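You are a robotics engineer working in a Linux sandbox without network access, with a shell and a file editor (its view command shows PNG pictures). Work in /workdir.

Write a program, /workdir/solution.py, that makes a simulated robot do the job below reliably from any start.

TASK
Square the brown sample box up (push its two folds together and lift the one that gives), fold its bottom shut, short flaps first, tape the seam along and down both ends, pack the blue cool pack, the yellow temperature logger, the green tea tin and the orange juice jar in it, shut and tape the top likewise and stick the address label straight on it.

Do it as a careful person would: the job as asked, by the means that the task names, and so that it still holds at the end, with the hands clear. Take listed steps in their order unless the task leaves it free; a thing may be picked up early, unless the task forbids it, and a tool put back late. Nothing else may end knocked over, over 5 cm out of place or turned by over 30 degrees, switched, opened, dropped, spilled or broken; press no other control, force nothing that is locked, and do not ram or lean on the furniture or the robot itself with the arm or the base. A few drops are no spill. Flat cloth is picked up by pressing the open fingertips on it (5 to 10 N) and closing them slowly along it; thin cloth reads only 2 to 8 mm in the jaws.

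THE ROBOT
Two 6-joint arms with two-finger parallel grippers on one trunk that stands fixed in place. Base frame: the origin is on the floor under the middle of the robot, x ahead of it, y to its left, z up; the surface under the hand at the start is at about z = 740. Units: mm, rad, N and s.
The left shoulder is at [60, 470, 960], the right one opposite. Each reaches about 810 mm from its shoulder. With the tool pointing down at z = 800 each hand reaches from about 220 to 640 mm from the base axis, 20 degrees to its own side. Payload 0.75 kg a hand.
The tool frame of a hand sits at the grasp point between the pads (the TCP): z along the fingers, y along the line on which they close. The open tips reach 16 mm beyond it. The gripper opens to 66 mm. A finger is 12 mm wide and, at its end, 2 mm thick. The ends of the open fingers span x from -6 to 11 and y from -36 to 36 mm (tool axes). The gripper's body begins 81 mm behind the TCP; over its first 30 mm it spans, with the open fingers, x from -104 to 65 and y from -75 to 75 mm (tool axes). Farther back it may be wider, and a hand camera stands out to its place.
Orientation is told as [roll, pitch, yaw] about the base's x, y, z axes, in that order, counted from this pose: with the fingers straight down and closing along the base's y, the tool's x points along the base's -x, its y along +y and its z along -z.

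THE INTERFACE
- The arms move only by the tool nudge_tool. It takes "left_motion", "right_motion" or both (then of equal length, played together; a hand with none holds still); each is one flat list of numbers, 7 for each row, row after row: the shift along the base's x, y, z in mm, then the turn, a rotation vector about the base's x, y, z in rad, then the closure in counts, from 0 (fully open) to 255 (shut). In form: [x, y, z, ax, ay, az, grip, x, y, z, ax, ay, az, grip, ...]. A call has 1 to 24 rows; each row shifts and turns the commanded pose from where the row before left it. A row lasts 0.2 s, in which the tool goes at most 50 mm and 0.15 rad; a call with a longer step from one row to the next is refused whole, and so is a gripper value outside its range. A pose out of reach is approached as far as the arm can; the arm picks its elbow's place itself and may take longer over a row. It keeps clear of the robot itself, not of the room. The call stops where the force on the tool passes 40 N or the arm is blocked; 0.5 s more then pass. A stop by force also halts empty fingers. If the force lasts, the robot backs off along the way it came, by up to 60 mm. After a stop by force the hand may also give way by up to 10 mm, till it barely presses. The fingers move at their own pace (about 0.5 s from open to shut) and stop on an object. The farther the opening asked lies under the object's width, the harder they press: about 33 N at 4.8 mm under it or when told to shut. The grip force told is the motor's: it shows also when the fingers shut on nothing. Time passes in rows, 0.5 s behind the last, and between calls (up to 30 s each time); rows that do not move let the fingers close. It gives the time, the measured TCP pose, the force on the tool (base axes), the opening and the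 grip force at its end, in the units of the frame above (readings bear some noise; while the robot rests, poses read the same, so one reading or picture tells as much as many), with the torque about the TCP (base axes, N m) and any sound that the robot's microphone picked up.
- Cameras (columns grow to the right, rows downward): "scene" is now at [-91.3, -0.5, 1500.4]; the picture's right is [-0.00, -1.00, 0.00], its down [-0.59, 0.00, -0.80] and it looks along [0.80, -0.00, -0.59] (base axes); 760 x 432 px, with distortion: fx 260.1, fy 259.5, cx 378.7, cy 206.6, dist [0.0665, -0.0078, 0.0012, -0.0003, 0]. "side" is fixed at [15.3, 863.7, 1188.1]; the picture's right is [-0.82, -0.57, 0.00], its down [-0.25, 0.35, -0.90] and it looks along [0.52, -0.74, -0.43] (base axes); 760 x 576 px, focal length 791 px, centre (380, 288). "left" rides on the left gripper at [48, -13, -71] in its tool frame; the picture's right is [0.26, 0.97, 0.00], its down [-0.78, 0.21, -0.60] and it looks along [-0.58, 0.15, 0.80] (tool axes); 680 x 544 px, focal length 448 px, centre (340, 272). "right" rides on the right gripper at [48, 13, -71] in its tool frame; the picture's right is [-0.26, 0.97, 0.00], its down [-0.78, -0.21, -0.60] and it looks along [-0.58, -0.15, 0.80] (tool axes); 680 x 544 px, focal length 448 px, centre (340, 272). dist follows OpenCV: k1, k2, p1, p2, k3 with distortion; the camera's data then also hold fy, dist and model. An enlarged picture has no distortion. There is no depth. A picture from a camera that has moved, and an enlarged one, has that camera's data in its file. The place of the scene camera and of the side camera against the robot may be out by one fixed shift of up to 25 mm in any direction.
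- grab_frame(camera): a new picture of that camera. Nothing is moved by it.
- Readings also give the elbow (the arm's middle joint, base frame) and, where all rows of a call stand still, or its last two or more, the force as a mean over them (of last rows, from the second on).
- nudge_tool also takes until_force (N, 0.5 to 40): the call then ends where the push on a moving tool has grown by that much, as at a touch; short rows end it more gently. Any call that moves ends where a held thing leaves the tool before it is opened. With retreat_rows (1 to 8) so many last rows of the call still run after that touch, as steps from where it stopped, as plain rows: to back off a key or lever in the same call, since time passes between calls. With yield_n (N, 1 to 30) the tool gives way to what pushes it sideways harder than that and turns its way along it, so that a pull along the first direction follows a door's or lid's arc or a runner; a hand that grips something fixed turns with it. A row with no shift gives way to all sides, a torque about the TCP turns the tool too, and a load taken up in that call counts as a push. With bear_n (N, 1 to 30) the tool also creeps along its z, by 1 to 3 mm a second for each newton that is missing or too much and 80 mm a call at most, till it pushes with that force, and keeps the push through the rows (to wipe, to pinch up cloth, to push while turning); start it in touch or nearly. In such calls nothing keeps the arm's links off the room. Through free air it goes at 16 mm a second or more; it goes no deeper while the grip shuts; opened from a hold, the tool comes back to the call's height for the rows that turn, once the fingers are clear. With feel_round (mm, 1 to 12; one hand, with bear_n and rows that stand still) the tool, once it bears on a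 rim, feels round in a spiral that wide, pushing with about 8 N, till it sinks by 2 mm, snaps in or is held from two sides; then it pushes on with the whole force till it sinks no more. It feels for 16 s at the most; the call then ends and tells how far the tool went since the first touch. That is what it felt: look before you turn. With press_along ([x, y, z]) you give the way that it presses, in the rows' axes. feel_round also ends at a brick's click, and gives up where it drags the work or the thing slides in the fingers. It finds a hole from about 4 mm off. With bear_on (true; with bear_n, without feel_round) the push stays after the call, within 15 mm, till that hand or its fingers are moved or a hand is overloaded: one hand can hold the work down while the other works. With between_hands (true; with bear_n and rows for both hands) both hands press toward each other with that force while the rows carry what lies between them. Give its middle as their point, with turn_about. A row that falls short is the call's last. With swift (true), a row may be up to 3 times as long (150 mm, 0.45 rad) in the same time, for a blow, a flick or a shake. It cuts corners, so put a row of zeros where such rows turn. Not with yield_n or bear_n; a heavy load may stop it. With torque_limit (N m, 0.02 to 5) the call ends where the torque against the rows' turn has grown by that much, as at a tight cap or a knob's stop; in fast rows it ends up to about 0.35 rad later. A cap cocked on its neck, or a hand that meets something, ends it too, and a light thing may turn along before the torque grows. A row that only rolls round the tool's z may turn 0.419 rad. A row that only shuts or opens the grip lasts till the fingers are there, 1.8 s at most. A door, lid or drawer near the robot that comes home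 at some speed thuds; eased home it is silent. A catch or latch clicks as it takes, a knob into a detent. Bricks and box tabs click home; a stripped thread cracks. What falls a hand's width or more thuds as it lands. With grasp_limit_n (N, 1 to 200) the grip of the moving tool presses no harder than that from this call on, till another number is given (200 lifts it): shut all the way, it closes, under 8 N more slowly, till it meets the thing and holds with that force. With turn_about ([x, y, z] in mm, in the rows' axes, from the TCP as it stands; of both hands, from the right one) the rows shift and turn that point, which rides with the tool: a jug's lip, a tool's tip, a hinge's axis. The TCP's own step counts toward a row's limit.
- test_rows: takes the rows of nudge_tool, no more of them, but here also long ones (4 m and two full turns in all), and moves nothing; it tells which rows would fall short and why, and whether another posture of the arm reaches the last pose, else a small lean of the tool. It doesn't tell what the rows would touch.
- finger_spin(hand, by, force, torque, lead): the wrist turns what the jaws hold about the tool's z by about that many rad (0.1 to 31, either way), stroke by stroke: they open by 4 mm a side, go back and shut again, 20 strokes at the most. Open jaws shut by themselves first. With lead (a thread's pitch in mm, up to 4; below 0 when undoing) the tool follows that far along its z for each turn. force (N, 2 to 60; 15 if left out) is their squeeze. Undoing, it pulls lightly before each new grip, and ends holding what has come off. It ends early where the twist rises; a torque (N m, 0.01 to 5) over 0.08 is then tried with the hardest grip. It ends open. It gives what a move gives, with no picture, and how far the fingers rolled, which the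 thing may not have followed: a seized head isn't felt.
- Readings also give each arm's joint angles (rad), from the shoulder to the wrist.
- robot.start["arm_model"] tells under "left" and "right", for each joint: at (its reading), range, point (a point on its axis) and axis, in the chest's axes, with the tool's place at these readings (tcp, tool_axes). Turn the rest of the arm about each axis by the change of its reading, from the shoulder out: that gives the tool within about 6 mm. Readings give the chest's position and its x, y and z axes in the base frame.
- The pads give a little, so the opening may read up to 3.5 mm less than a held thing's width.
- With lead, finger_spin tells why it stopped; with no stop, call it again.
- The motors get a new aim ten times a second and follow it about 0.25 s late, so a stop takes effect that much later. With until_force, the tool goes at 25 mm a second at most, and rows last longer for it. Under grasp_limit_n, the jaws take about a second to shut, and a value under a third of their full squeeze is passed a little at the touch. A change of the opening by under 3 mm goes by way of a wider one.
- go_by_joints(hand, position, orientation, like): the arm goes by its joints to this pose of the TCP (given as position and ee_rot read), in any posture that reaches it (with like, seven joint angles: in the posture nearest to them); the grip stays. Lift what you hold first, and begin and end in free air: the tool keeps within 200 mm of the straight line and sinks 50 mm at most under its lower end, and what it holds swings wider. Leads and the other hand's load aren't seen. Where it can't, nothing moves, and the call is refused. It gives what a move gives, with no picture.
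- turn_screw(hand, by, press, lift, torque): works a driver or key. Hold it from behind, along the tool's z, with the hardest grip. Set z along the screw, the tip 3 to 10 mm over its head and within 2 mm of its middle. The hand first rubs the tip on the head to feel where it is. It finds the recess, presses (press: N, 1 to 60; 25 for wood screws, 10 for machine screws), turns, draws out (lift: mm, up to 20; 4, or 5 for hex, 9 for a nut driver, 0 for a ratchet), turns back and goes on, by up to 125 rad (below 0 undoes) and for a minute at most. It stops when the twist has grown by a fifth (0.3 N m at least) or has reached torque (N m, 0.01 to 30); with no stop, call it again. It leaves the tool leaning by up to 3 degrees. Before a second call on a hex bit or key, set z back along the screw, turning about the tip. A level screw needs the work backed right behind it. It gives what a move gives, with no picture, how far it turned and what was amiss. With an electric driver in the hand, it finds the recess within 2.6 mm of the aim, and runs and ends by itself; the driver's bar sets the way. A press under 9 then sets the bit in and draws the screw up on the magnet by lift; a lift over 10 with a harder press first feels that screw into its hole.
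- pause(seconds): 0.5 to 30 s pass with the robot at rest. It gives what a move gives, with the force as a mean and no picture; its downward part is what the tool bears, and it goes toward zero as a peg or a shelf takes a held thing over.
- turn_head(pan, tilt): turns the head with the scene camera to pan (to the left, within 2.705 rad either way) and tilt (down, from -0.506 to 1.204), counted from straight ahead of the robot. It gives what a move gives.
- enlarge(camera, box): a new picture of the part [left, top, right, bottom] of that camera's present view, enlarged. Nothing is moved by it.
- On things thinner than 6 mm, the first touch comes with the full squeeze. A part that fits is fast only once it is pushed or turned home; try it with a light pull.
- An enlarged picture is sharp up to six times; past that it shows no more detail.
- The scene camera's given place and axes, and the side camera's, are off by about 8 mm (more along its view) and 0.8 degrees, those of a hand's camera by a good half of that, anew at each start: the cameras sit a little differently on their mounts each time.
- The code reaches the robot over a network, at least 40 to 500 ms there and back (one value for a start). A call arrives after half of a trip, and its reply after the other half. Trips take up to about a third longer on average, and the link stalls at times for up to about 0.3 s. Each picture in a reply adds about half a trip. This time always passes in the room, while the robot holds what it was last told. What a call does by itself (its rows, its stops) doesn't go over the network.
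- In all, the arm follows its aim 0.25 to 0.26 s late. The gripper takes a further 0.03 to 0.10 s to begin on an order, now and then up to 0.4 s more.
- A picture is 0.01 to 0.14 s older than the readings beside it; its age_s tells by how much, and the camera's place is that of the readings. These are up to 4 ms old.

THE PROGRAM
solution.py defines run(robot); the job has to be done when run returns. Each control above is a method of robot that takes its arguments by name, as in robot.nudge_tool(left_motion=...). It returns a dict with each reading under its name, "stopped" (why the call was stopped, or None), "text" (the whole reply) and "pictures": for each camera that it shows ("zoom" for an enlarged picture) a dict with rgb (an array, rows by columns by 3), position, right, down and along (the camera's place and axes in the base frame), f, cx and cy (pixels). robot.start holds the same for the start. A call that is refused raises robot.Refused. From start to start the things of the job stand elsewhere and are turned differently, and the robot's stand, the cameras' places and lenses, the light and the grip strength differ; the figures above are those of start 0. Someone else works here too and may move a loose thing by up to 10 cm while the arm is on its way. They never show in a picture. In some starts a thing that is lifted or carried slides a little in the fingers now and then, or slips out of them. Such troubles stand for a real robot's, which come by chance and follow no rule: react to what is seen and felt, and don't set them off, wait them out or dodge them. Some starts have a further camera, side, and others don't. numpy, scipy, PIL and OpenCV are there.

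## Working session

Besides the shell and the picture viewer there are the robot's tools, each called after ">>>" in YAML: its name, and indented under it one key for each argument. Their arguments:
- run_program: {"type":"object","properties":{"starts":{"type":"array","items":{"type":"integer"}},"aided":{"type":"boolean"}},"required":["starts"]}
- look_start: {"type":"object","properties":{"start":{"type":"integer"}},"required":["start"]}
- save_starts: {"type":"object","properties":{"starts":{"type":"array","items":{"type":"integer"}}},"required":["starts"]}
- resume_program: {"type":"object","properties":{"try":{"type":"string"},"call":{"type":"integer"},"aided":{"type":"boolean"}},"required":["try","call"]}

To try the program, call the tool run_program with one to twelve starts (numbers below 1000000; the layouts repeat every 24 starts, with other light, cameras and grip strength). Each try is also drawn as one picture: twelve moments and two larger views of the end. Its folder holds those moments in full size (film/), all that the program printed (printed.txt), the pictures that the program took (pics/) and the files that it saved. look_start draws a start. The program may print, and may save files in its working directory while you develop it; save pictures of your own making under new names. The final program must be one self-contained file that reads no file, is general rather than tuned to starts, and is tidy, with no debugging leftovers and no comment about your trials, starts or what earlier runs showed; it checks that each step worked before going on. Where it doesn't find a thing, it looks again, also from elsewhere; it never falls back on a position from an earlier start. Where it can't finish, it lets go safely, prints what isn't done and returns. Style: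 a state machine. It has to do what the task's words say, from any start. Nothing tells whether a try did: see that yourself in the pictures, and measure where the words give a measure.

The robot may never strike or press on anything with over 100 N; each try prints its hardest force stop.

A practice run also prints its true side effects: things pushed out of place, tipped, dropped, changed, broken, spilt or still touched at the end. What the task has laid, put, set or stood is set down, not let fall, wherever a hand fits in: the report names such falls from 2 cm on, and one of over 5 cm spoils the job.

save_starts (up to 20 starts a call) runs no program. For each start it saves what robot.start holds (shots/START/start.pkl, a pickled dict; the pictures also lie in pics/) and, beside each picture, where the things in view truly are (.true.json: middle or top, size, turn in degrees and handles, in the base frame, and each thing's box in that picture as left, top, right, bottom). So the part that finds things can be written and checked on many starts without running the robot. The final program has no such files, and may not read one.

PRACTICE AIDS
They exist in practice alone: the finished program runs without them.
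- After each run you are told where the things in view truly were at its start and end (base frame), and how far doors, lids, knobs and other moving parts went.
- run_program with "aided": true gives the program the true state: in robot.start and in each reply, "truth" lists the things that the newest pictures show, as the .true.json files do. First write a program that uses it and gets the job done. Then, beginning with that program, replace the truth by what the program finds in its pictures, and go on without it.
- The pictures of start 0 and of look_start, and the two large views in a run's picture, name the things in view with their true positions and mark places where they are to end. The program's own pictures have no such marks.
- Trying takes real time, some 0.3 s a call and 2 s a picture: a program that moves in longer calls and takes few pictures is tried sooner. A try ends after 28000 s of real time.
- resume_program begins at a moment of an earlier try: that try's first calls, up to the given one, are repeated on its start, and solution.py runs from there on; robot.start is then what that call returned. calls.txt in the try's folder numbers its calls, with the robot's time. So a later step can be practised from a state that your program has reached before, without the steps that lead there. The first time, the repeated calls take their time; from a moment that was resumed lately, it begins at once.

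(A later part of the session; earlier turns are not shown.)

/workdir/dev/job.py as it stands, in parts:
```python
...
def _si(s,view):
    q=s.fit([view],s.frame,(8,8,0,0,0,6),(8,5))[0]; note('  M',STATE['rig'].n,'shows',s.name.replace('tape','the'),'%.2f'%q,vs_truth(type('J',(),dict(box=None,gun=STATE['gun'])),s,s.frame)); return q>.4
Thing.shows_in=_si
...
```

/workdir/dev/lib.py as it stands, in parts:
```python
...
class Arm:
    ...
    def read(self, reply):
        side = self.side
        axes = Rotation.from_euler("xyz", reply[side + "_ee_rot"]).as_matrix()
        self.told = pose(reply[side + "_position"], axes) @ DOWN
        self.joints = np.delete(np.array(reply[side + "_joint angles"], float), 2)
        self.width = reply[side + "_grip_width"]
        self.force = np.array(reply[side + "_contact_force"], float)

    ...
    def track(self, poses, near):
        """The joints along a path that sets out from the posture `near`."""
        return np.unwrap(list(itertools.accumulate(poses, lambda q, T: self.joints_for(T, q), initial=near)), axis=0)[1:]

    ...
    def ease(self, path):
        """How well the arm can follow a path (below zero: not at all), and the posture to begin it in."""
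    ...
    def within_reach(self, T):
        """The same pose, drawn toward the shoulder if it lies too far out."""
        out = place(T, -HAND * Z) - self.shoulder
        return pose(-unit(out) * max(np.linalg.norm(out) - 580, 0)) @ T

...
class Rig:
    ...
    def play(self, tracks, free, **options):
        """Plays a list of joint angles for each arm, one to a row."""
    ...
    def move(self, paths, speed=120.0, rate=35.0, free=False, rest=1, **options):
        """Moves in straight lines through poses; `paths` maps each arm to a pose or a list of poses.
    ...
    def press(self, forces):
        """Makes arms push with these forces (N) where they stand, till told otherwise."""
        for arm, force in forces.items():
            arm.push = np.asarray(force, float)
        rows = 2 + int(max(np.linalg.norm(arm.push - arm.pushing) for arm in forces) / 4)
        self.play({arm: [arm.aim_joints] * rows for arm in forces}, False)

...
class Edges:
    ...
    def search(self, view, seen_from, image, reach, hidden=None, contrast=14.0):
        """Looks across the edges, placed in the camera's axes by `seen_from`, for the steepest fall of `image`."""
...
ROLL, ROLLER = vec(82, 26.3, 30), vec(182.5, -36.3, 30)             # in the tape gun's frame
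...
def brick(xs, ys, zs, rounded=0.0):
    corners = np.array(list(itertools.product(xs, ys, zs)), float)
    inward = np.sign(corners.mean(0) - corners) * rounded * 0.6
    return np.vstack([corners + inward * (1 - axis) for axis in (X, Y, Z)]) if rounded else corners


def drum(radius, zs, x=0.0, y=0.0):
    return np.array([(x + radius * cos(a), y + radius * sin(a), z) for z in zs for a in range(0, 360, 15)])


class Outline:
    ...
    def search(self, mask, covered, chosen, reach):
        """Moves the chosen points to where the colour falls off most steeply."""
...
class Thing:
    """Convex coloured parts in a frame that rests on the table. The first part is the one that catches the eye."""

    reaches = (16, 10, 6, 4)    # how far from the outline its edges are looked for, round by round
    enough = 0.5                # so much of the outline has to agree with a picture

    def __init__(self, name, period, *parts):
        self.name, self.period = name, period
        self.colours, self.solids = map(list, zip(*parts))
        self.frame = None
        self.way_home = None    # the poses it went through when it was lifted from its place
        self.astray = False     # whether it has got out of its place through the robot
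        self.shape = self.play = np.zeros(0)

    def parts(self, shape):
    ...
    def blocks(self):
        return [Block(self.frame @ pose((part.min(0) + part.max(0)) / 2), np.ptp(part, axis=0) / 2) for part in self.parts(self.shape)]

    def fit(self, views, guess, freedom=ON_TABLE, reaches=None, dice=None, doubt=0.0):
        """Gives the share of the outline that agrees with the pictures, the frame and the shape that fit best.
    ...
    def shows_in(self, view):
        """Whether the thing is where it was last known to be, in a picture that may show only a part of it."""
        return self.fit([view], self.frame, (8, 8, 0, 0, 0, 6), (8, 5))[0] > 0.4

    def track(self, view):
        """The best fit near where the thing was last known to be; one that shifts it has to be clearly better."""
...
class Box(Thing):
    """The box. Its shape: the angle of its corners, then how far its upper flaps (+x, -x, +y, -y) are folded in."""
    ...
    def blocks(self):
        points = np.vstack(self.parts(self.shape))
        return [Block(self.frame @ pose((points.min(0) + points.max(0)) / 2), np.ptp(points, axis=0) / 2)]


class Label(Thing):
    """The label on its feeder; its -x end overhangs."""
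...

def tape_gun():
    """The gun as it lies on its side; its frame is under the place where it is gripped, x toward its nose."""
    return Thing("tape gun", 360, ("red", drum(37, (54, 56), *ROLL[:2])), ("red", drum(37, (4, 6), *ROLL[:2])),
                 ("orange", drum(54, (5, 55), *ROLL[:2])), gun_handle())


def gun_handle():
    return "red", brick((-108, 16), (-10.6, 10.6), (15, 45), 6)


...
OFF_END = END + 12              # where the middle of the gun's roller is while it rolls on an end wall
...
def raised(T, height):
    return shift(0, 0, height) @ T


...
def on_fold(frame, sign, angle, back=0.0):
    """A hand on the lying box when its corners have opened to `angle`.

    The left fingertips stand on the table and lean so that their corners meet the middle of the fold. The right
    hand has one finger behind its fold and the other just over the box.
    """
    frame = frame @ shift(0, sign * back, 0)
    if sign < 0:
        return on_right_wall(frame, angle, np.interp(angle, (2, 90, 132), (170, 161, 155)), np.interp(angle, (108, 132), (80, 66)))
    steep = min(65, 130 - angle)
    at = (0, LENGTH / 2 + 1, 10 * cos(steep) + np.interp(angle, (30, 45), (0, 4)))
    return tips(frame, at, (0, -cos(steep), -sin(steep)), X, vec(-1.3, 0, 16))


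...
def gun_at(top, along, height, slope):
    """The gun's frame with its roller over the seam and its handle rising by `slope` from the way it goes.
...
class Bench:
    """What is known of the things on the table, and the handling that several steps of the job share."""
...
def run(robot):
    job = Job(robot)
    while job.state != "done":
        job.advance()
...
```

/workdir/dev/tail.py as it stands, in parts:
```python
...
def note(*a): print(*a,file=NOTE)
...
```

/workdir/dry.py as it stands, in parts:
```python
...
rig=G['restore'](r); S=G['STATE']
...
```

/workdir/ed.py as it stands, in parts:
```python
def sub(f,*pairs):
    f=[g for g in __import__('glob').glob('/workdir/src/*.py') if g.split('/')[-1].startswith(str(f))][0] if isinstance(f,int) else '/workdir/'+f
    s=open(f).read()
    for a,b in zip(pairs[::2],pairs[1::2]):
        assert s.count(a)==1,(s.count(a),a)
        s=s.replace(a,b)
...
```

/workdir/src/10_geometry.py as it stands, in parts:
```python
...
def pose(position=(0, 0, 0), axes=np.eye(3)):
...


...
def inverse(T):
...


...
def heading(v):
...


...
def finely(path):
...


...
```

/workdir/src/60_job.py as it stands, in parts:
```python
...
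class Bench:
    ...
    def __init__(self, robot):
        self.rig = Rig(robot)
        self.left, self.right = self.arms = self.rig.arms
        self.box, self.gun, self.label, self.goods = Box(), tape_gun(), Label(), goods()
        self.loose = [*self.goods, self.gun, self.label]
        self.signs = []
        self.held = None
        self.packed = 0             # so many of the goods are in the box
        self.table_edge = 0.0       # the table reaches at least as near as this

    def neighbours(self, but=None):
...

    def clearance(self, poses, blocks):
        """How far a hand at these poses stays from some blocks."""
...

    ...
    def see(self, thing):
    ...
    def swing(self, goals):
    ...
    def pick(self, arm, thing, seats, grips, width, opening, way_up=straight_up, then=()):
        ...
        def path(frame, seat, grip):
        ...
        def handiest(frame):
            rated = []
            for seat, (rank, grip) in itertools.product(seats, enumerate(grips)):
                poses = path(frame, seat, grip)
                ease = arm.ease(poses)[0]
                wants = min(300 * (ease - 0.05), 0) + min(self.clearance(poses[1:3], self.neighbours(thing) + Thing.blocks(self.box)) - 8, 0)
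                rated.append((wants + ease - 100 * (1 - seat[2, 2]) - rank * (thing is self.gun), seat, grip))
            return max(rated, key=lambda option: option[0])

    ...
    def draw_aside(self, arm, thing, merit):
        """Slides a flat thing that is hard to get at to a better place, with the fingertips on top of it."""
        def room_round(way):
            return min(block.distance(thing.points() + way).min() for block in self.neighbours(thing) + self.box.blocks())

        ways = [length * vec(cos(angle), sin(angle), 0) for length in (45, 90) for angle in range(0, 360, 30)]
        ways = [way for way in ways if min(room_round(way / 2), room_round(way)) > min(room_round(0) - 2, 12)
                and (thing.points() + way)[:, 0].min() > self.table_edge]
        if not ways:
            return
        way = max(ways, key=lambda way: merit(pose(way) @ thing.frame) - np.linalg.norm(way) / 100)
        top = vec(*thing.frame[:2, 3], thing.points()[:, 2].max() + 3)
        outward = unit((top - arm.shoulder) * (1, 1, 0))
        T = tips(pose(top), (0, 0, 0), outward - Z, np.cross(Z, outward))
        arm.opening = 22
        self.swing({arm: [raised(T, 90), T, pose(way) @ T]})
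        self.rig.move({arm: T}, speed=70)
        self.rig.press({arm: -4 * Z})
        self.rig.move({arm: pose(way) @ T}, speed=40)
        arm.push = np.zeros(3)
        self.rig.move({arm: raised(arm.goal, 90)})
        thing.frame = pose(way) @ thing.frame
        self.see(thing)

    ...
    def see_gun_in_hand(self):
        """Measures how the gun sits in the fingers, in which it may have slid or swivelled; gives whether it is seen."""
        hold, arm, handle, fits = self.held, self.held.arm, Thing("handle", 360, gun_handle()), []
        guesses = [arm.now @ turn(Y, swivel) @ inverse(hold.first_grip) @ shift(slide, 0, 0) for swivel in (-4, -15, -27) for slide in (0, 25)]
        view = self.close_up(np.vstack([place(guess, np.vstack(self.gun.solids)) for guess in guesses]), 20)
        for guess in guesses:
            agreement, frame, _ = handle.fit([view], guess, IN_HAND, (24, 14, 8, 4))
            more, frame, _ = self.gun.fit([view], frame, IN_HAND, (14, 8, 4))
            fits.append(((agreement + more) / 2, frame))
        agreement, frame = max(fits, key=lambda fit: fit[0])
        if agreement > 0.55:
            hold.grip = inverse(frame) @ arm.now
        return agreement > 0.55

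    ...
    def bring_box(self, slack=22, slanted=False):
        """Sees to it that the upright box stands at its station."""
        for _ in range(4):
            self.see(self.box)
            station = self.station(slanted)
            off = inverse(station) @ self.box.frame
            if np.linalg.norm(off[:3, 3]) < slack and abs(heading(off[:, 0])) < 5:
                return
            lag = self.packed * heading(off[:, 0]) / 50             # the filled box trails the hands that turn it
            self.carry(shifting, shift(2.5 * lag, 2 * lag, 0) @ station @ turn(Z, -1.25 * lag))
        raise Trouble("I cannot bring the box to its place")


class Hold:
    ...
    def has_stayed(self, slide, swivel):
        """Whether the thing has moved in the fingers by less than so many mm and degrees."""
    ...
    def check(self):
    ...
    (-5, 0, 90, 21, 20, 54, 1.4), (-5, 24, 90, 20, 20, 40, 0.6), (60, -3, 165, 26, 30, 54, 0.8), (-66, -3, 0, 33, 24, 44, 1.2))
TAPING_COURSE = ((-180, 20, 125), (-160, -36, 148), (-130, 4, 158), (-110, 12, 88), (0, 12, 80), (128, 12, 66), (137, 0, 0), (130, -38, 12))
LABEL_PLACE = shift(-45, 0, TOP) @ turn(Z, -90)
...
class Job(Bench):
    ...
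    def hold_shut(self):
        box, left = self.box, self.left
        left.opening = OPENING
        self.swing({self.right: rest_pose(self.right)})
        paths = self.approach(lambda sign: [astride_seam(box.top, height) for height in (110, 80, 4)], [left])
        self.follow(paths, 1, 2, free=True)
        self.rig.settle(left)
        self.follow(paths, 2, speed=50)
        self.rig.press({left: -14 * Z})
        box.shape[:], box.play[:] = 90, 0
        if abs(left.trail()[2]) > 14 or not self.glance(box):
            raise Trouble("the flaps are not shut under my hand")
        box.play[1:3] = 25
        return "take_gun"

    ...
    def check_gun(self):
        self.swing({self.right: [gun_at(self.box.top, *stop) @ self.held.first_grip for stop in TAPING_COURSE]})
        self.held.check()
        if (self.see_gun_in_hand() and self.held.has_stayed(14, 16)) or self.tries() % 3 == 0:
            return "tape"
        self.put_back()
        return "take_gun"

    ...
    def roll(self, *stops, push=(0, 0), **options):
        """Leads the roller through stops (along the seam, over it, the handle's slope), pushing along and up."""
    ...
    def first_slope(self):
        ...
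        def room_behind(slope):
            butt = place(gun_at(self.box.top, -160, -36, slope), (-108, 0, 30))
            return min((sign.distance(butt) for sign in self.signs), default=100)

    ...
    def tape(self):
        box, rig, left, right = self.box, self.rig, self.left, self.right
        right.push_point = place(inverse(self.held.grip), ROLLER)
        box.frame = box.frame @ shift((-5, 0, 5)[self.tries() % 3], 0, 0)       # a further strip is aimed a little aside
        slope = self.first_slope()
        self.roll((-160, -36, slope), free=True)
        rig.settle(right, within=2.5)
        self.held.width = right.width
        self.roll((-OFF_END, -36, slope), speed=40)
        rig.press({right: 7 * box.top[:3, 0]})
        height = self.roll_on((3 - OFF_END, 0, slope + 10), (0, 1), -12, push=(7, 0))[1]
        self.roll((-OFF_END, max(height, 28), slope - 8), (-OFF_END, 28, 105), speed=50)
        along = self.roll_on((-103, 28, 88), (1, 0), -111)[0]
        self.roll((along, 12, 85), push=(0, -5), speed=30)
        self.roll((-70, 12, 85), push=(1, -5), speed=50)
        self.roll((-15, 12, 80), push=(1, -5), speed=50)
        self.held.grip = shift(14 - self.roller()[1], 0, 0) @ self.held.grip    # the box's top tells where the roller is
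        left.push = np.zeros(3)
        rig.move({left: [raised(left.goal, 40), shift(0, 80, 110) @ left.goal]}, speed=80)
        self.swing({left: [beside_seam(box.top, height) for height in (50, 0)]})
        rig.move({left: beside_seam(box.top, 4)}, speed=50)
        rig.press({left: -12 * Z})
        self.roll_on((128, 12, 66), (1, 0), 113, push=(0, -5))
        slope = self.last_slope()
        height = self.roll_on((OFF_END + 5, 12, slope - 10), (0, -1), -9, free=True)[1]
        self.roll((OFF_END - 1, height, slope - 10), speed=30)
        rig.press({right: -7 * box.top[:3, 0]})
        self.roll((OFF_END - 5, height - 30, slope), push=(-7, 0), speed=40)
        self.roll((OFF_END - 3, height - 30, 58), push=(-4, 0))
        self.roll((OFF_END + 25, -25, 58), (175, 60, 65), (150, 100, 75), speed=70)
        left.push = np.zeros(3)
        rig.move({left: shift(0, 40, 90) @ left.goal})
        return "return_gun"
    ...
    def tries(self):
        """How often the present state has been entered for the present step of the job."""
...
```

```bash
cd /workdir && for s in 8 11 12 14 15 16 17 18 20 21 22 23; do echo -n "$s: "; grep -E "held tape gun" runs/065_start$s/notes.txt | sed 's/.*q [0-9.]* //; s/ w .*//' | tr '\n' ' '; echo; done; sed -n 56,81p runs/065_start23/notes.txt | cut -c1-130;  sed -n 243,258p runs/065_start23/notes.txt | cut -c1-130
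```

```text
8: [-0.2  0.1  2.1 -0.   3.8  0. ] [-0.2 -0.3  0.8  0.   5.  -0. ] 
11: [-2.1 -0.1 -1.  -0.   6.   0. ] [-0.  -0.4 -0.7  0.   2.5  0. ] 
12: [-3.4 -0.4 -1.6 -0.   3.9  0. ] [-3.1 -0.6 -1.  -0.   4.4 -0. ] 
14: [ 1.8  0.5  1.2  0.   4.5 -0. ] [ 2.4  0.1 -0.  -0.   5.4  0. ] 
15: [-8.1  0.1  3.3  0.  15.6  0. ] [-5.2 -0.   2.5  0.  11.7 -0. ] [-1.1 -0.3  0.5 -0.  -2.3  0. ] 
16: [-0.9 -0.1  1.8  0.   5.9  0. ] [-1.1 -0.1  1.6 -0.   4.3 -0. ] 
17: [ 0.  -0.2 -1.7 -0.   3.3 -0. ] [-1.9 -0.5 -2.5  0.   4.7  0. ] 
18: [ 1.   0.4  3.4 -0.   5.  -0. ] [-0.8  0.2  3.1 -0.   6.6  0. ] 
20: [ 3.4 -0.4 -0.9 -0.  18.3 -0. ] [-3.5 -0.4 -1.9  0.   5.  -0. ] [-2.  -0.4 -1.4 -0.   5.5  0. ] 
21: [-1.5 -0.1  0.5 -0.   3.5  0. ] 
22: [-2.7 -0.1 -0.1  0.   5.1 -0. ] [-3.5 -0.4 -0.4 -0.   5.7 -0. ] 
23: [ 1.  -0.1  1.2 -0.   4.7  0. ] [ 0.8 -0.   1.5  0.   4.3 -0. ] [ 0.6 -0.2  0.3  0.   4.2  0. ] [-0.2 -0.3  1.1 -0.   5.8  0. ] 
    178 roll [-103.   28.   88.]  -> [-102.8    2.8   29.8] w 21.9 q4 -0.40
  ! 179 ['heard: rip']
    179 roll [-103.   12.   85.] (0, -5) -> [-106.4    1.3   14.7] w 21.9 q4 -0.42
  ! 180 ['heard: rip']
    180 roll [-70  12  85] (1, -5) -> [-67.5   3.3  14.6] w 21.9 q4 -0.37
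  ! 181 ['heard: rip']
    181 roll [-15  12  80] (1, -5) -> [-10.3   5.2  14.6] w 21.9 q4 -0.37
  ! 182 ['heard: rip']
    186 press l 12N off [ 1.  -1.6 -1.9] F [-6.5  5.8 20.2]
  ! 187 ['heard: rip, rip']
  ! 188 ['heard: rip, rip']
    188 roll [128.  12.  66.] (0, -5) -> [137.4   1.8  -0.5] w 21.9 q4 -0.69
  ! 189 ['heard: rip']
  ! 190 ['heard: rip']
    190 roll [140.7  12.   -4. ]  -> [137.9  -9.1  14. ] w 24.4 q4 -0.77
    191 roll [134.7  12.   -4. ]  -> [135.4 -10.5  12. ] w 24.4 q4 -0.76
  ! 192 ['heard: rip']
    192 press r 7N off [ 3.7 -0.1 -3. ] F [-5.7 11.1 -6.8]
  ! 193 ['heard: rip']
    193 roll [130.7 -18.    6. ] (-7, 0) -> [126.3  -4.8 -17.4] w 24.2 q4 -0.76
    194 roll [132.7 -18.   58. ] (-4, 0) -> [112.6  -2.3 -17.4] w 24.4 q4 -0.76
  ! 195 ['heard: snap']
    195 roll [150 100  75]  -> [144.5   0.9  99.3] w 23.4 q4 -0.59
== return_gun bottom call 197 t 392 cpu 23
  208 see box q 0.97  [351.1 -41.4] 55.0 [90.  83.6 83.5 90.  90. ] br[-85.6   0.6  -1.3] fbf=90 rbf=90
  209 see tape gun q 0.87  [ 397.3 -311. ] 1.2  true off [-1.2  0.1  0. ] [-0.8 -0.1  0. ] tilt 0
    547 press l 12N off [ 1.3 -1.  -1.4] F [-6.1  6.1 21.4]
  ! 548 ['heard: rip, rip']
  ! 549 ['heard: rip, rip']
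    549 roll [128.  12.  66.] (0, -5) -> [137.2   5.3  -3.3] w 22.1 q4 -0.81
    550 roll [140.7  12.   11. ]  -> [147.7  -7.9   6.9] w 22.6 q4 -0.78
    551 roll [140.7   6.2  11. ]  -> [144.2  -6.3   5.7] w 22.6 q4 -0.78
    552 roll [140.7   1.6  11. ]  -> [141.2  -5.8   3. ] w 22.6 q4 -0.78
    553 roll [134.7   1.6  11. ]  -> [137.2  -9.    1.4] w 22.6 q4 -0.77
  ! 554 ['heard: rip']
    554 press r 7N off [10.5  1.1  9.9] F [-5.   8.9 -5.2]
    555 roll [130.7 -28.4  21. ] (-7, 0) -> [130.2 -11.9   2.9] w 21.9 q4 -0.79
  ! 556 ['heard: rip']
    556 roll [132.7 -28.4  58. ] (-4, 0) -> [107.1 -12.1  -3.9] w 23.9 q4 -0.90
  ! 557 ['heard: rip, snap']
    557 roll [150 100  75]  -> [146.    3.3  96.9] w 22.4 q4 -0.61
== return_gun top call 559 t 1077 cpu 39
```

```bash
cd /workdir && cat gp | head -30; ./gp 065_23 186 195 | cut -c1-170; ./gp 065_23 547 557 | cut -c1-170; sed -n 228,243p runs/065_start23/notes.txt | cut -c1-170
```

```text
#!/usr/bin/env python3
# gp run_start first last : true gun in hand / roller over the box
import sys,pickle,glob
sys.path.insert(0,'/workdir/dev')
import lib
from lib import *
r=glob.glob('/workdir/runs/'+sys.argv[1].replace('_','_start'))[0]
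class U(pickle.Unpickler):
    def persistent_load(s,n): return getattr(lib,n)
S={d['n']:d for d in U(open(r+'/snaps.pkl','rb')).load()}
for n,name,k,rep,pics in pickle.load(open(r+'/log.pkl','rb')):
    if int(sys.argv[2])<=n<=int(sys.argv[3]) and n in S:
        d=S[n]; T={t['name']:t for t in rep.get('truth',[])}
        if 'red tape gun' not in T: continue
        t=T['red tape gun']; a=Arm.__new__(Arm); a.__dict__.update(d['arms'][1]); g=d['state']['gauge']; top=d['state']['box'].top
        G=a.now@inverse(GUN_GRIP); c,h=place(inverse(G)@g,[t['centre'],t['handles'][0]]); c0,h0=ROLL+(-36.8,-10,-1),ROLL+(-130.6,-26.6,-1); H=d['state'].get('held'); G2=a.now@inverse(H.grip) if H else G
        v,v0=c-h,c0-h0; pitch=np.degrees(np.arctan2(v[2],v[0])); yaw=heading(v)-heading(v0)
        F=G@pose(h)@turn(Y,-pitch)@turn(Z,yaw)@pose(-h0)
        print(n,'grip',place(inverse(F),a.now[:3,3]).round()[::2],'pitch %.0f yaw %.0f'%(pitch,yaw),'tilt',t['tilt'],'read',place(inverse(top)@G2,ROLLER).round(),'true',place(inverse(top)@F,ROLLER).round(),'w',a.width,rep.get('heard') or '')
186 grip [ 3. 29.] pitch -4 yaw -0 tilt 91 read [-9.  4. 14.] true [-9.  6. 14.] w 21.9 
188 grip [ 3. 30.] pitch -4 yaw -0 tilt 89 read [137.   2.  -0.] true [139.   6.   0.] w 21.9 rip, rip
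190 grip [ 2. 30.] pitch -3 yaw -12 tilt 77 read [138.  -9.  14.] true [144.   6. -18.] w 24.4 rip
191 grip [ 2. 30.] pitch -4 yaw -12 tilt 77 read [135. -10.  12.] true [142.   3. -21.] w 24.4 
192 grip [ 2. 30.] pitch -3 yaw -11 tilt 77 read [132. -10.   8.] true [138.   5. -23.] w 24.2 rip
193 grip [ 2. 30.] pitch -3 yaw -12 tilt 78 read [126.  -5. -17.] true [139.  10. -48.] w 24.2 rip
194 grip [ 2. 30.] pitch -3 yaw -12 tilt 89 read [113.  -2. -17.] true [148.   3. -30.] w 24.4 
195 grip [ 1. 29.] pitch -5 yaw -8 tilt 90 read [144.   1.  99.] true [169.   3.  97.] w 23.4 snap
547 grip [ 4. 28.] pitch -4 yaw -0 tilt 90 read [-6.  4. 15.] true [-5.  8. 15.] w 22.1 
549 grip [ 5. 28.] pitch -3 yaw -1 tilt 88 read [137.   5.  -3.] true [139.  13.  -2.] w 22.1 rip, rip
550 grip [ 4. 29.] pitch -3 yaw -3 tilt 79 read [148.  -8.   7.] true [151.   0.   2.] w 22.6 
551 grip [ 4. 29.] pitch -3 yaw -3 tilt 78 read [144.  -6.   6.] true [148.   3.  -1.] w 22.6 
552 grip [ 3. 29.] pitch -2 yaw -3 tilt 78 read [141.  -6.   3.] true [144.   3.  -1.] w 22.6 
553 grip [ 4. 29.] pitch -3 yaw -3 tilt 78 read [137.  -9.   1.] true [141.  -1.  -4.] w 22.6 
554 grip [ 4. 28.] pitch -3 yaw -2 tilt 78 read [127. -13.  11.] true [129.  -4.   8.] w 21.9 rip
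555 grip [ 5. 29.] pitch -2 yaw 1 tilt 80 read [130. -12.   3.] true [129.  -4.   9.] w 21.9 
556 grip [ 6. 29.] pitch -1 yaw 9 tilt 89 read [107. -12.  -4.] true [85. -0. 13.] w 23.9 rip
557 grip [ 5. 28.] pitch -6 yaw -3 tilt 92 read [146.   3.  97.] true [156.   0.  98.] w 22.4 rip, snap
    532 roll [-135.7  -36.   148. ]  -> [-140.8    3.   -38.5] w 21.7 q4 -1.23
  ! 533 ['heard: rip']
    533 press r 7N off [ 4.7  0.7 -1.5] F [12.4 -4.  -9. ]
  ! 534 ['heard: rip']
    534 roll [-132.7    0.   158. ] (7, 0) -> [-133.2    4.    -7.7] w 23.6 q4 -1.21
  ! 535 ['heard: rip']
    535 roll [-132.7   23.5  158. ] (7, 0) -> [-133.     5.8   15. ] w 23.7 q4 -1.18
    536 roll [-135.7   28.   105. ]  -> [-133.8    4.    26.9] w 21.7 q4 -0.82
    537 roll [-103.   28.   88.]  -> [-100.7    4.4   27.1] w 22.1 q4 -0.64
  ! 538 ['heard: rip']
    538 roll [-103.   12.   85.] (0, -5) -> [-101.7    2.2   15.3] w 22.1 q4 -0.68
  ! 539 ['heard: rip']
    539 roll [-70  12  85] (1, -5) -> [-65.2   2.7  14.9] w 22.1 q4 -0.67
  ! 540 ['heard: rip, rip']
    540 roll [-15  12  80] (1, -5) -> [-8.   3.6 14.7] w 22.1 q4 -0.65
    547 press l 12N off [ 1.3 -1.  -1.4] F [-6.1  6.1 21.4]
```

```bash
cd /workdir && cat > dev/a91.py <<'E'
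import sys,re,subprocess,glob
for d in sorted(glob.glob('/workdir/runs/%s_start*'%sys.argv[1])):
    r=d.split('/')[-1].replace('_start','_'); L=open(d+'/notes.txt').read().split('\n')
    gp={int(l.split()[0]):l for l in subprocess.run(['./gp',r,'0','9999'],capture_output=True,text=True).stdout.strip().split('\n') if l}
    def z(n):
        if n not in gp: return '   ?   '
        m=re.search(r'yaw (\S+).*read \[(.*?)\] true \[(.*?)\] w (\S+)',gp[n]); return '%3.0f/%3.0f'%(float(m[2].split()[2]),float(m[3].split()[2]))
    P=[int(l.split()[0]) for l in L if 'press r 7N' in l]; st=[l.split()[2] for l in L if l.startswith('== tape')]
    M=[(int(l.split()[1]),l.split('[')[1][:-1]) for l in L if l.startswith('  M') and (' tape [' in l or ' strip [' in l and len(l.split('[')[1].split())==3)]
    i=0
    while i+1<len(P):
        a,b=P[i],P[i+1]
        if b-a>40: i+=1; continue
        m=[x for n,x in M if b<n<b+40]
        print(r,a,'start',z(a-1),z(a),'| end',z(b-1),z(b),z(b+1),z(b+2),'| near, far',m[-2:]); i+=2
E
python3 dev/a91.py 065; python3 dev/a91.py 056
```

```text
065_11 169 start    ?       ?    | end    ?       ?       ?       ?    | near, far ['9 9 8', '6 7 7']
065_11 453 start    ?       ?    | end    ?       ?       ?       ?    | near, far ['8 8 7', '7 8 8']
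065_12 166 start    ?       ?    | end    ?       ?       ?       ?    | near, far ['9 9 9', '4 5 5']
065_12 427 start    ?       ?    | end    ?       ?       ?       ?    | near, far ['9 9 9', '6 6 7']
065_14 178 start    ?       ?    | end    ?       ?       ?       ?    | near, far ['10  9  9', '4 4 5']
065_14 455 start    ?       ?    | end    ?       ?       ?       ?    | near, far ['8 8 8', '6 8 8']
065_15 249 start    ?       ?    | end    ?       ?       ?       ?    | near, far ['8 8 8', '5 7 6']
065_15 529 start    ?       ?    | end    ?       ?       ?       ?    | near, far ['7 7 7', '7 8 8']
065_16 175 start    ?       ?    | end    ?       ?       ?       ?    | near, far ['9 9 9', '5 6 8']
065_16 450 start    ?       ?    | end    ?       ?       ?       ?    | near, far ['8 8 8', '7 8 9']
065_17 169 start    ?       ?    | end    ?       ?       ?       ?    | near, far ['9 9 9', '4 4 7']
065_17 451 start    ?       ?    | end    ?       ?       ?       ?    | near, far [' 9 10 10', '6 7 9']
065_18 198 start    ?       ?    | end    ?       ?       ?       ?    | near, far ['10  9  9', '4 5 6']
065_18 611 start    ?       ?    | end    ?       ?       ?       ?    | near, far ['8 8 9', '7 7 9']
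065_20 204 start    ?       ?    | end    ?       ?       ?       ?    | near, far ['10  9  9', '3 4 5']
065_20 518 start    ?       ?    | end    ?       ?       ?       ?    | near, far [' 8  9 10', '7 7 9']
065_21 166 start    ?       ?    | end    ?       ?       ?       ?    | near, far ['8 8 8', '5 5 7']
065_22 177 start    ?       ?    | end    ?       ?       ?       ?    | near, far ['9 9 9', '4 4 6']
065_22 498 start    ?       ?    | end    ?       ?       ?       ?    | near, far ['8 9 9', '6 7 8']
065_23 174 start    ?       ?    | end    ?       ?       ?       ?    | near, far ['9 9 9', '4 4 0']
065_23 250 start    ?       ?    | end    ?       ?       ?       ?    | near, far ['9 9 9', '4 4 0']
065_23 533 start    ?       ?    | end    ?       ?       ?       ?    | near, far ['9 0 9', '5 7 9']
065_23 613 start    ?       ?    | end    ?       ?       ?       ?    | near, far ['8 9 9', '5 6 9']
065_8 166 start    ?       ?    | end    ?       ?       ?       ?    | near, far ['9 9 9', '4 5 7']
065_8 447 start    ?       ?    | end    ?       ?       ?       ?    | near, far ['8 8 8', '7 7 8']
056_10 230 start    ?       ?    | end    ?       ?       ?       ?    | near, far ['9 9 9', '5 5 6']
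056_10 474 start    ?       ?    | end    ?       ?       ?       ?    | near, far ['9 9 9', '7 8 9']
056_11 158 start    ?       ?    | end    ?       ?       ?       ?    | near, far []
056_12 158 start    ?       ?    | end    ?       ?       ?       ?    | near, far ['9 9 9', '3 4 5']
056_12 416 start    ?       ?    | end    ?       ?       ?       ?    | near, far ['9 9 9', '6 6 8']
056_13 179 start    ?       ?    | end    ?       ?       ?       ?    | near, far ['8 8 8', '6 7 8']
056_13 456 start    ?       ?    | end    ?       ?       ?       ?    | near, far ['8 7 7', '8 8 8']
056_14 161 start    ?       ?    | end    ?       ?       ?       ?    | near, far ['10  9  9', '4 4 6']
056_14 422 start    ?       ?    | end    ?       ?       ?       ?    | near, far ['8 8 8', '6 7 8']
056_19 166 start    ?       ?    | end    ?       ?       ?       ?    | near, far ['9 9 9', '4 4 4']
056_19 444 start    ?       ?    | end    ?       ?       ?       ?    | near, far ['9 9 9', '5 8 9']
056_2 153 start    ?       ?    | end    ?       ?       ?       ?    | near, far ['9 9 9', '4 3 5']
056_2 471 start    ?       ?    | end    ?       ?       ?       ?    | near, far ['9 9 9', ' 5  7 10']
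056_3 157 start    ?       ?    | end    ?       ?       ?       ?    | near, far ['9 9 9', '4 5 5']
056_3 429 start    ?       ?    | end    ?       ?       ?       ?    | near, far ['9 9 9', '8 8 9']
```

```bash
cd /workdir && sed -i "s/        if 'red tape gun' not in T: continue/        if 'red tape gun' not in T or 'gauge' not in d['state']: continue/" gp && python3 dev/a91.py 065; python3 dev/a91.py 056
```

```text
065_11 169 start -39/-40 -38/-54 | end -13/-10 -12/-11 -39/-39 -43/-49 | near, far ['9 9 8', '6 7 7']
065_11 453 start -45/-47 -43/-52 | end -14/-12 -11/-30 -41/-65 -42/-51 | near, far ['8 8 7', '7 8 8']
065_12 166 start -38/-39 -36/-41 | end   9/-23   5/-27 -21/-50 -20/-33 | near, far ['9 9 9', '4 5 5']
065_12 427 start -40/-37 -38/-40 | end -15/-16 -15/-25 -43/-58 -41/-47 | near, far ['9 9 9', '6 6 7']
065_14 178 start -41/-38 -37/-41 | end  10/-22   8/-23 -23/-54 -21/-34 | near, far ['10  9  9', '4 4 5']
065_14 455 start -43/-42 -40/-41 | end -11/-15 -12/-29 -33/-51 -40/-46 | near, far ['8 8 8', '6 8 8']
065_15 249 start -40/-42 -39/-44 | end   1/-17   1/-17 -25/-45 -26/-35 | near, far ['8 8 8', '5 7 6']
065_15 529 start -43/-45 -40/-44 | end -13/-12 -13/-21 -41/-56 -42/-48 | near, far ['7 7 7', '7 8 8']
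065_16 175 start -38/-40 -36/-38 | end  11/-19   9/-22 -21/-50 -20/-32 | near, far ['9 9 9', '5 6 8']
065_16 450 start -41/-41 -39/-41 | end -14/-15 -14/-17 -46/-61 -42/-48 | near, far ['8 8 8', '7 8 9']
065_17 169 start -38/-39 -37/-48 | end   9/-26   8/-25 -19/-52 -17/-29 | near, far ['9 9 9', '4 4 7']
065_17 451 start -42/-46 -41/-55 | end -10/ -6  -5/ -5 -35/-59 -38/-48 | near, far [' 9 10 10', '6 7 9']
065_18 198 start -36/-35 -30/-38 | end   7/-27   6/-28 -22/-54 -19/-32 | near, far ['10  9  9', '4 5 6']
065_18 611 start -39/-41 -36/-41 | end   2/-12  -0/-14 -28/-48 -26/-34 | near, far ['8 8 9', '7 7 9']
065_20 204 start -37/-38 -35/-39 | end -18/-14 -18/-12 -43/-38 -47/-48 | near, far ['10  9  9', '3 4 5']
065_20 518 start -38/-39 -36/-38 | end  -8/-16  -8/-16 -36/-50 -39/-45 | near, far [' 8  9 10', '7 7 9']
065_21 166 start -39/-39 -37/-41 | end   8/-20   7/-19 -18/-44 -17/-28 | near, far ['8 8 8', '5 5 7']
065_22 177 start -39/-42 -37/-43 | end   7/-25   6/-25 -22/-52 -18/-31 | near, far ['9 9 9', '4 4 6']
065_22 498 start -39/-39 -37/-45 | end  -1/ -7  -1/ -9 -31/-50 -29/-36 | near, far ['8 9 9', '6 7 8']
065_23 174 start -37/-37 -35/-38 | end  12/-21   8/-23 -17/-48 -17/-30 | near, far ['9 9 9', '4 4 0']
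065_23 250 start -36/-35 -35/-38 | end  10/-21   9/-20 -17/-46 -17/-29 | near, far ['9 9 9', '4 4 0']
065_23 533 start -39/-41 -37/-42 | end   1/ -4  11/  8   3/  9  -4/ 13 | near, far ['9 0 9', '5 7 9']
065_23 613 start -39/-39 -37/-40 | end -12/-15 -13/-20 -39/-55 -41/-47 | near, far ['8 9 9', '5 6 9']
065_8 166 start -39/-38 -37/-38 | end   9/-20   6/-21 -17/-45 -18/-29 | near, far ['9 9 9', '4 5 7']
065_8 447 start -37/-37 -34/-37 | end -15/-19 -14/-18 -42/-58 -43/-49 | near, far ['8 8 8', '7 7 8']
056_10 230 start -41/-43 -39/-42 | end  10/-14   8/-15 -21/-43 -24/-35 | near, far ['9 9 9', '5 5 6']
056_10 474 start -38/-39 -37/-41 | end   4/ -5   3/ -5 -27/-41 -32/-39 | near, far ['9 9 9', '7 8 9']
056_11 158 start -41/-43 -41/-44 | end  -9/ -4  -7/ -3 -40/-38 -97/-114 | near, far []
056_12 158 start -40/-40 -38/-40 | end  -7/ -4  -7/ -4 -36/-34 -42/-45 | near, far ['9 9 9', '3 4 5']
056_12 416 start -41/-41 -39/-42 | end   6/ -5   3/ -9 -25/-42 -30/-37 | near, far ['9 9 9', '6 6 8']
056_13 179 start -38/-41 -36/-39 | end -11/ -4 -11/ -7 -25/-19 -28/-31 | near, far ['8 8 8', '6 7 8']
056_13 456 start -41/-44 -39/-42 | end -10/ -9 -11/-10 -39/-48 -44/-48 | near, far ['8 7 7', '8 8 8']
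056_14 161 start -40/-37 -38/-40 | end   1/-28   2/-28 -20/-50 -20/-32 | near, far ['10  9  9', '4 4 6']
056_14 422 start -46/-43 -43/-45 | end  -9/-11  -9/-23 -40/-63 -38/-46 | near, far ['8 8 8', '6 7 8']
056_19 166 start -44/-44 -42/-44 | end   8/-16   6/-18 -21/-43 -24/-34 | near, far ['9 9 9', '4 4 4']
056_19 444 start -51/-51 -47/-51 | end  -8/ -4  -7/ -5 -43/-52 -44/-47 | near, far ['9 9 9', '5 8 9']
056_2 153 start -41/-40 -39/-40 | end  10/-24   9/-26 -21/-54 -20/-33 | near, far ['9 9 9', '4 3 5']
056_2 471 start -41/-40 -39/-42 | end   3/-11   4/-10 -30/-51 -31/-40 | near, far ['9 9 9', ' 5  7 10']
056_3 157 start -44/-46 -41/-46 | end   6/-17   4/-19 -20/-43 -21/-30 | near, far ['9 9 9', '4 5 5']
056_3 429 start -44/-46 -42/-46 | end -10/-16 -10/-17 -36/-46 -41/-46 | near, far ['9 9 9', '8 8 9']
```

```bash
cd /workdir && cat ed.py; grep -rn "tape_gun()" src dev/job.py dev/off.py dev/tail.py dry.py | cut -c1-100; cat > /tmp/e.py <<'E'
import sys; sys.path.insert(0,'/workdir')
from ed import *
sub(50,'''def tape_gun():
    """The gun as it lies on its side; its frame is under the place where it is gripped, x toward its nose."""
    return Thing("tape gun", 360, ("red", drum(37, (54, 56), *ROLL[:2])), ("red", drum(37, (4, 6), *ROLL[:2])),
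                 ("orange", drum(54, (5, 55), *ROLL[:2])), gun_handle())


def gun_handle():
    return "red", brick((-108, 16), (-10.6, 10.6), (15, 45), 6)
''','''class TapeGun(Thing):
    """The gun as it lies on its side; its frame is under the place where it is gripped, x toward its nose."""

    glimpse = 0.15

    def __init__(self):
        handle = "red", brick((-108, 16), (-10.6, 10.6), (15, 45), 6)
        super().__init__("tape gun", 360, ("red", drum(37, (54, 56), *ROLL[:2])), ("red", drum(37, (4, 6), *ROLL[:2])),
                         ("orange", drum(54, (5, 55), *ROLL[:2])), handle)
        self.handle = Thing("handle", 360, handle)
''','''    enough = 0.5                # so much of the outline has to agree with a picture
''','''    enough = 0.5                # so much of the outline has to agree with a picture
    glimpse = 0.4               # the same for a picture from close by, which shows only a part
''','''(8, 5))[0] > 0.4''','''(8, 5))[0] > self.glimpse''',
'''"""Whether the thing is where it was last known to be, in a picture that may show only a part of it."""''','''"""Whether a picture from close by shows the thing where it was last known to be."""''')
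sub(60,'Box(), tape_gun(), Label()','Box(), TapeGun(), Label()',
'''hold, arm, handle, fits = self.held, self.held.arm, Thing("handle", 360, gun_handle()), []''','''hold, arm, fits = self.held, self.held.arm, []''',
'''= handle.fit([view]''','''= self.gun.handle.fit([view]''',
'''                wants = min(300 * (ease - 0.05), 0) + min(self.clearance(poses[1:3], self.neighbours(thing) + Thing.blocks(self.box)) - 8, 0)
                rated.append((wants + ease - 100 * (1 - seat[2, 2]) - rank * (thing is self.gun), seat, grip))
''','''                off_box = self.clearance(finely(poses[:4]), Thing.blocks(self.box))
                wants = np.minimum([300 * (ease - 0.05), self.clearance(poses[1:3], self.neighbours(thing)) - 8,
                                    2 * (off_box - 10), (off_box - 35) / 10], 0).sum()
                rated.append((wants + ease - 100 * (1 - seat[2, 2]) - rank * (thing is self.gun), seat, grip))
''',
'''        self.rig.move({arm: raised(arm.goal, 90)})
        thing.frame = pose(way)''','''        self.rig.move({arm: [raised(arm.goal, 20), arm.within_reach(raised(arm.goal, 90))]})
        thing.frame = pose(way)''',
'''        for _ in range(4):
            self.see(self.box)
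            station = self.station(slanted)
            off = inverse(station) @ self.box.frame
            if np.linalg.norm(off[:3, 3]) < slack and abs(heading(off[:, 0])) < 5:
''','''        for leeway in (1, 1, 1.3, 1.7, 2.2):
            self.see(self.box)
            station = self.station(slanted)
            off = inverse(station) @ self.box.frame
            if np.linalg.norm(off[:3, 3]) < slack * leeway and abs(heading(off[:, 0])) < (5 if slanted else 7) * leeway:
''',
'''        self.rig.press({left: -14 * Z})
        box.shape[:], box.play[:] = 90, 0
''','''        self.rig.press({left: -14 * Z})
        self.rig.press({left: -np.interp(np.linalg.norm(left.force), (26, 34), (14, 11)) * Z})      # well under the force stop
        box.shape[:], box.play[:] = 90, 0
''',
'''        self.swing({self.right: [gun_at(self.box.top, *stop) @ self.held.first_grip for stop in TAPING_COURSE]})
        self.held.check()
        if (self.see_gun_in_hand() and self.held.has_stayed(14, 16)) or self.tries() % 3 == 0:
''','''        def course(grip):
            return [gun_at(self.box.top, *stop) @ grip for stop in TAPING_COURSE]

        def least_bend_of_wrist():
            return np.abs(self.right.track(finely(course(self.held.grip)), self.right.aim_joints)[:, 4]).min()

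        self.swing({self.right: course(self.held.first_grip)})
        self.held.check()
        if (self.see_gun_in_hand() and self.held.has_stayed(14, 16) and least_bend_of_wrist() > 0.14) or self.tries() % 3 == 0:
''',
'(-160, -36, 148)','(-160, -40, 148)','self.box.top, -160, -36, slope','self.box.top, -160, -40, slope','self.roll((-160, -36, slope)','self.roll((-160, -40, slope)','(-OFF_END, -36, slope)','(-OFF_END, -40, slope)',
'(0, -1), -9, free=True)','(0, -1), -13, free=True)')
sub(55,'np.interp(angle, (30, 45), (0, 4))','np.interp(angle, (30, 45, 60), (0, 4, 10))')
sub('dev/job.py','return q>.4','return q>s.glimpse')
E
python3 /tmp/e.py; grep -n -A6 "def finely\|def between" src/10_geometry.py; grep -n "\-36" src/60_job.py
```

```text
def sub(f,*pairs):
    f=[g for g in __import__('glob').glob('/workdir/src/*.py') if g.split('/')[-1].startswith(str(f))][0] if isinstance(f,int) else '/workdir/'+f
    s=open(f).read()
    for a,b in zip(pairs[::2],pairs[1::2]):
        assert s.count(a)==1,(s.count(a),a)
        s=s.replace(a,b)
    open(f,'w').write(s)
def redef(f,name,text):
    """replace def/class `name` (top level or method) by text"""
    import re,glob
    f=[g for g in glob.glob('/workdir/src/*.py') if g.split('/')[-1].startswith(str(f))][0]; s=open(f).read()
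    m=list(re.finditer(r'^( *)(def|class) %s\b.*\n(?:(?:\1 +.*)?\n)*'%name,s,re.M)); assert len(m)==1,(name,len(m)); m=m[0]
    body=m.group(0); tail=body[len(body.rstrip('\n')):]
    open(f,'w').write(s[:m.start()]+(text.strip('\n')+tail if text else '')+s[m.end():])
src/60_job.py:12:        self.box, self.gun, self.label, self.goods = Box(), tape_gun(), Label(), go
src/50_things.py:294:def tape_gun():
dev/off.py:22:def allthings(): return {t.name:t for t in [Box(),tape_gun(),Label(),*goods()]}
110:def between(A, B, count):
111-    """So many poses on the straight way from A to B, the last being B."""
112-    return [stepped(A, step(A, B) * (i + 1) / count) for i in range(count)]
113-
114-
115:def finely(path):
116-    return path[:1] + [T for A, B in zip(path, path[1:]) for T in between(A, B, 4)]
117-
118-
119-class Block:
120-    """A cuboid about the origin of a frame."""
121-
```

```bash
cd /workdir && sed -i 's/tape_gun()/TapeGun()/' dev/off.py && cat >> dev/job.py <<'E'
_fp=Bench.finds_in_place
def _fip(s,t,goals,arm=None):
    if arm:
        p=goals[arm]; c=s.clearance(finely(p[:4]),Thing.blocks(s.box)),s.clearance(p[1:3],s.neighbours(t)); note('  M',s.rig.n,'room',t.name,'box %.0f others %.0f ease %.2f'%(*c,arm.ease(p)[0]))
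        if DRY and (c[0]<30 or c[1]<5): print('ROOM',t.name,'%.0f %.0f'%c)
    return _fp(s,t,goals,arm)
Bench.finds_in_place=_fip
E
cat dryall; ./b dev/job.py && ./dryall | cut -c1-200
```

```text
#!/bin/bash
cd /workdir; export OMP_NUM_THREADS=1 OPENBLAS_NUM_THREADS=1; for i in ${@:-$(seq 0 23)}; do echo $i; done | xargs -P2 -I{} sh -c 'o=$(./dry.py {}); echo {} jumps $(echo "$o" | grep -c JUMP) $(echo "$o" | grep -v JUMP | cut -c1-250)' | sort -n | awk "!/dry ok/ || /Trouble|EXC|TQ/" | head -${N:-8}
0 jumps 1 The parcel is done. ended in done top call 492 TQ r square_up l far 10.5; r tape b far 10.8; r tape t far 10.8; dry ok 492 calls 885 s
1 jumps 1 The parcel is done. ended in done top call 482 TQ r tape b far 10.5; r tape b near 10.5; r tape t far 10.9; r tape t near 10.4; dry ok 482 calls 875 s
2 jumps 0 ROOM tape gun 136 0 ROOM tape gun 130 4 ROOM temperature logger 20 54 ROOM tape gun 125 4 The parcel is done. ended in done top call 493 TQ r tape t far 10.4; dry ok 493 calls 880 s
3 jumps 0 ROOM tape gun 55 -0 ROOM tape gun 47 4 The parcel is done. ended in done top call 484 TQ r tape b near 10.4; r tape t near 11.0; dry ok 484 calls 854 s
4 jumps 1 The parcel is done. ended in done top call 485 TQ r tape b far 10.5; dry ok 485 calls 865 s
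5 jumps 0 The parcel is done. ended in done top call 461 TQ r tape t near 10.2; dry ok 461 calls 836 s
6 jumps 1 The parcel is done. ended in done top call 473 TQ r tape t far 10.3; dry ok 473 calls 853 s
14 jumps 0 ROOM tape gun 30 59 The parcel is done. ended in done top call 481 TQ r tape b far 10.7; r tape b near 10.8; r tape t far 10.9; r tape t near 10.6; dry ok 481 calls 875 s
```

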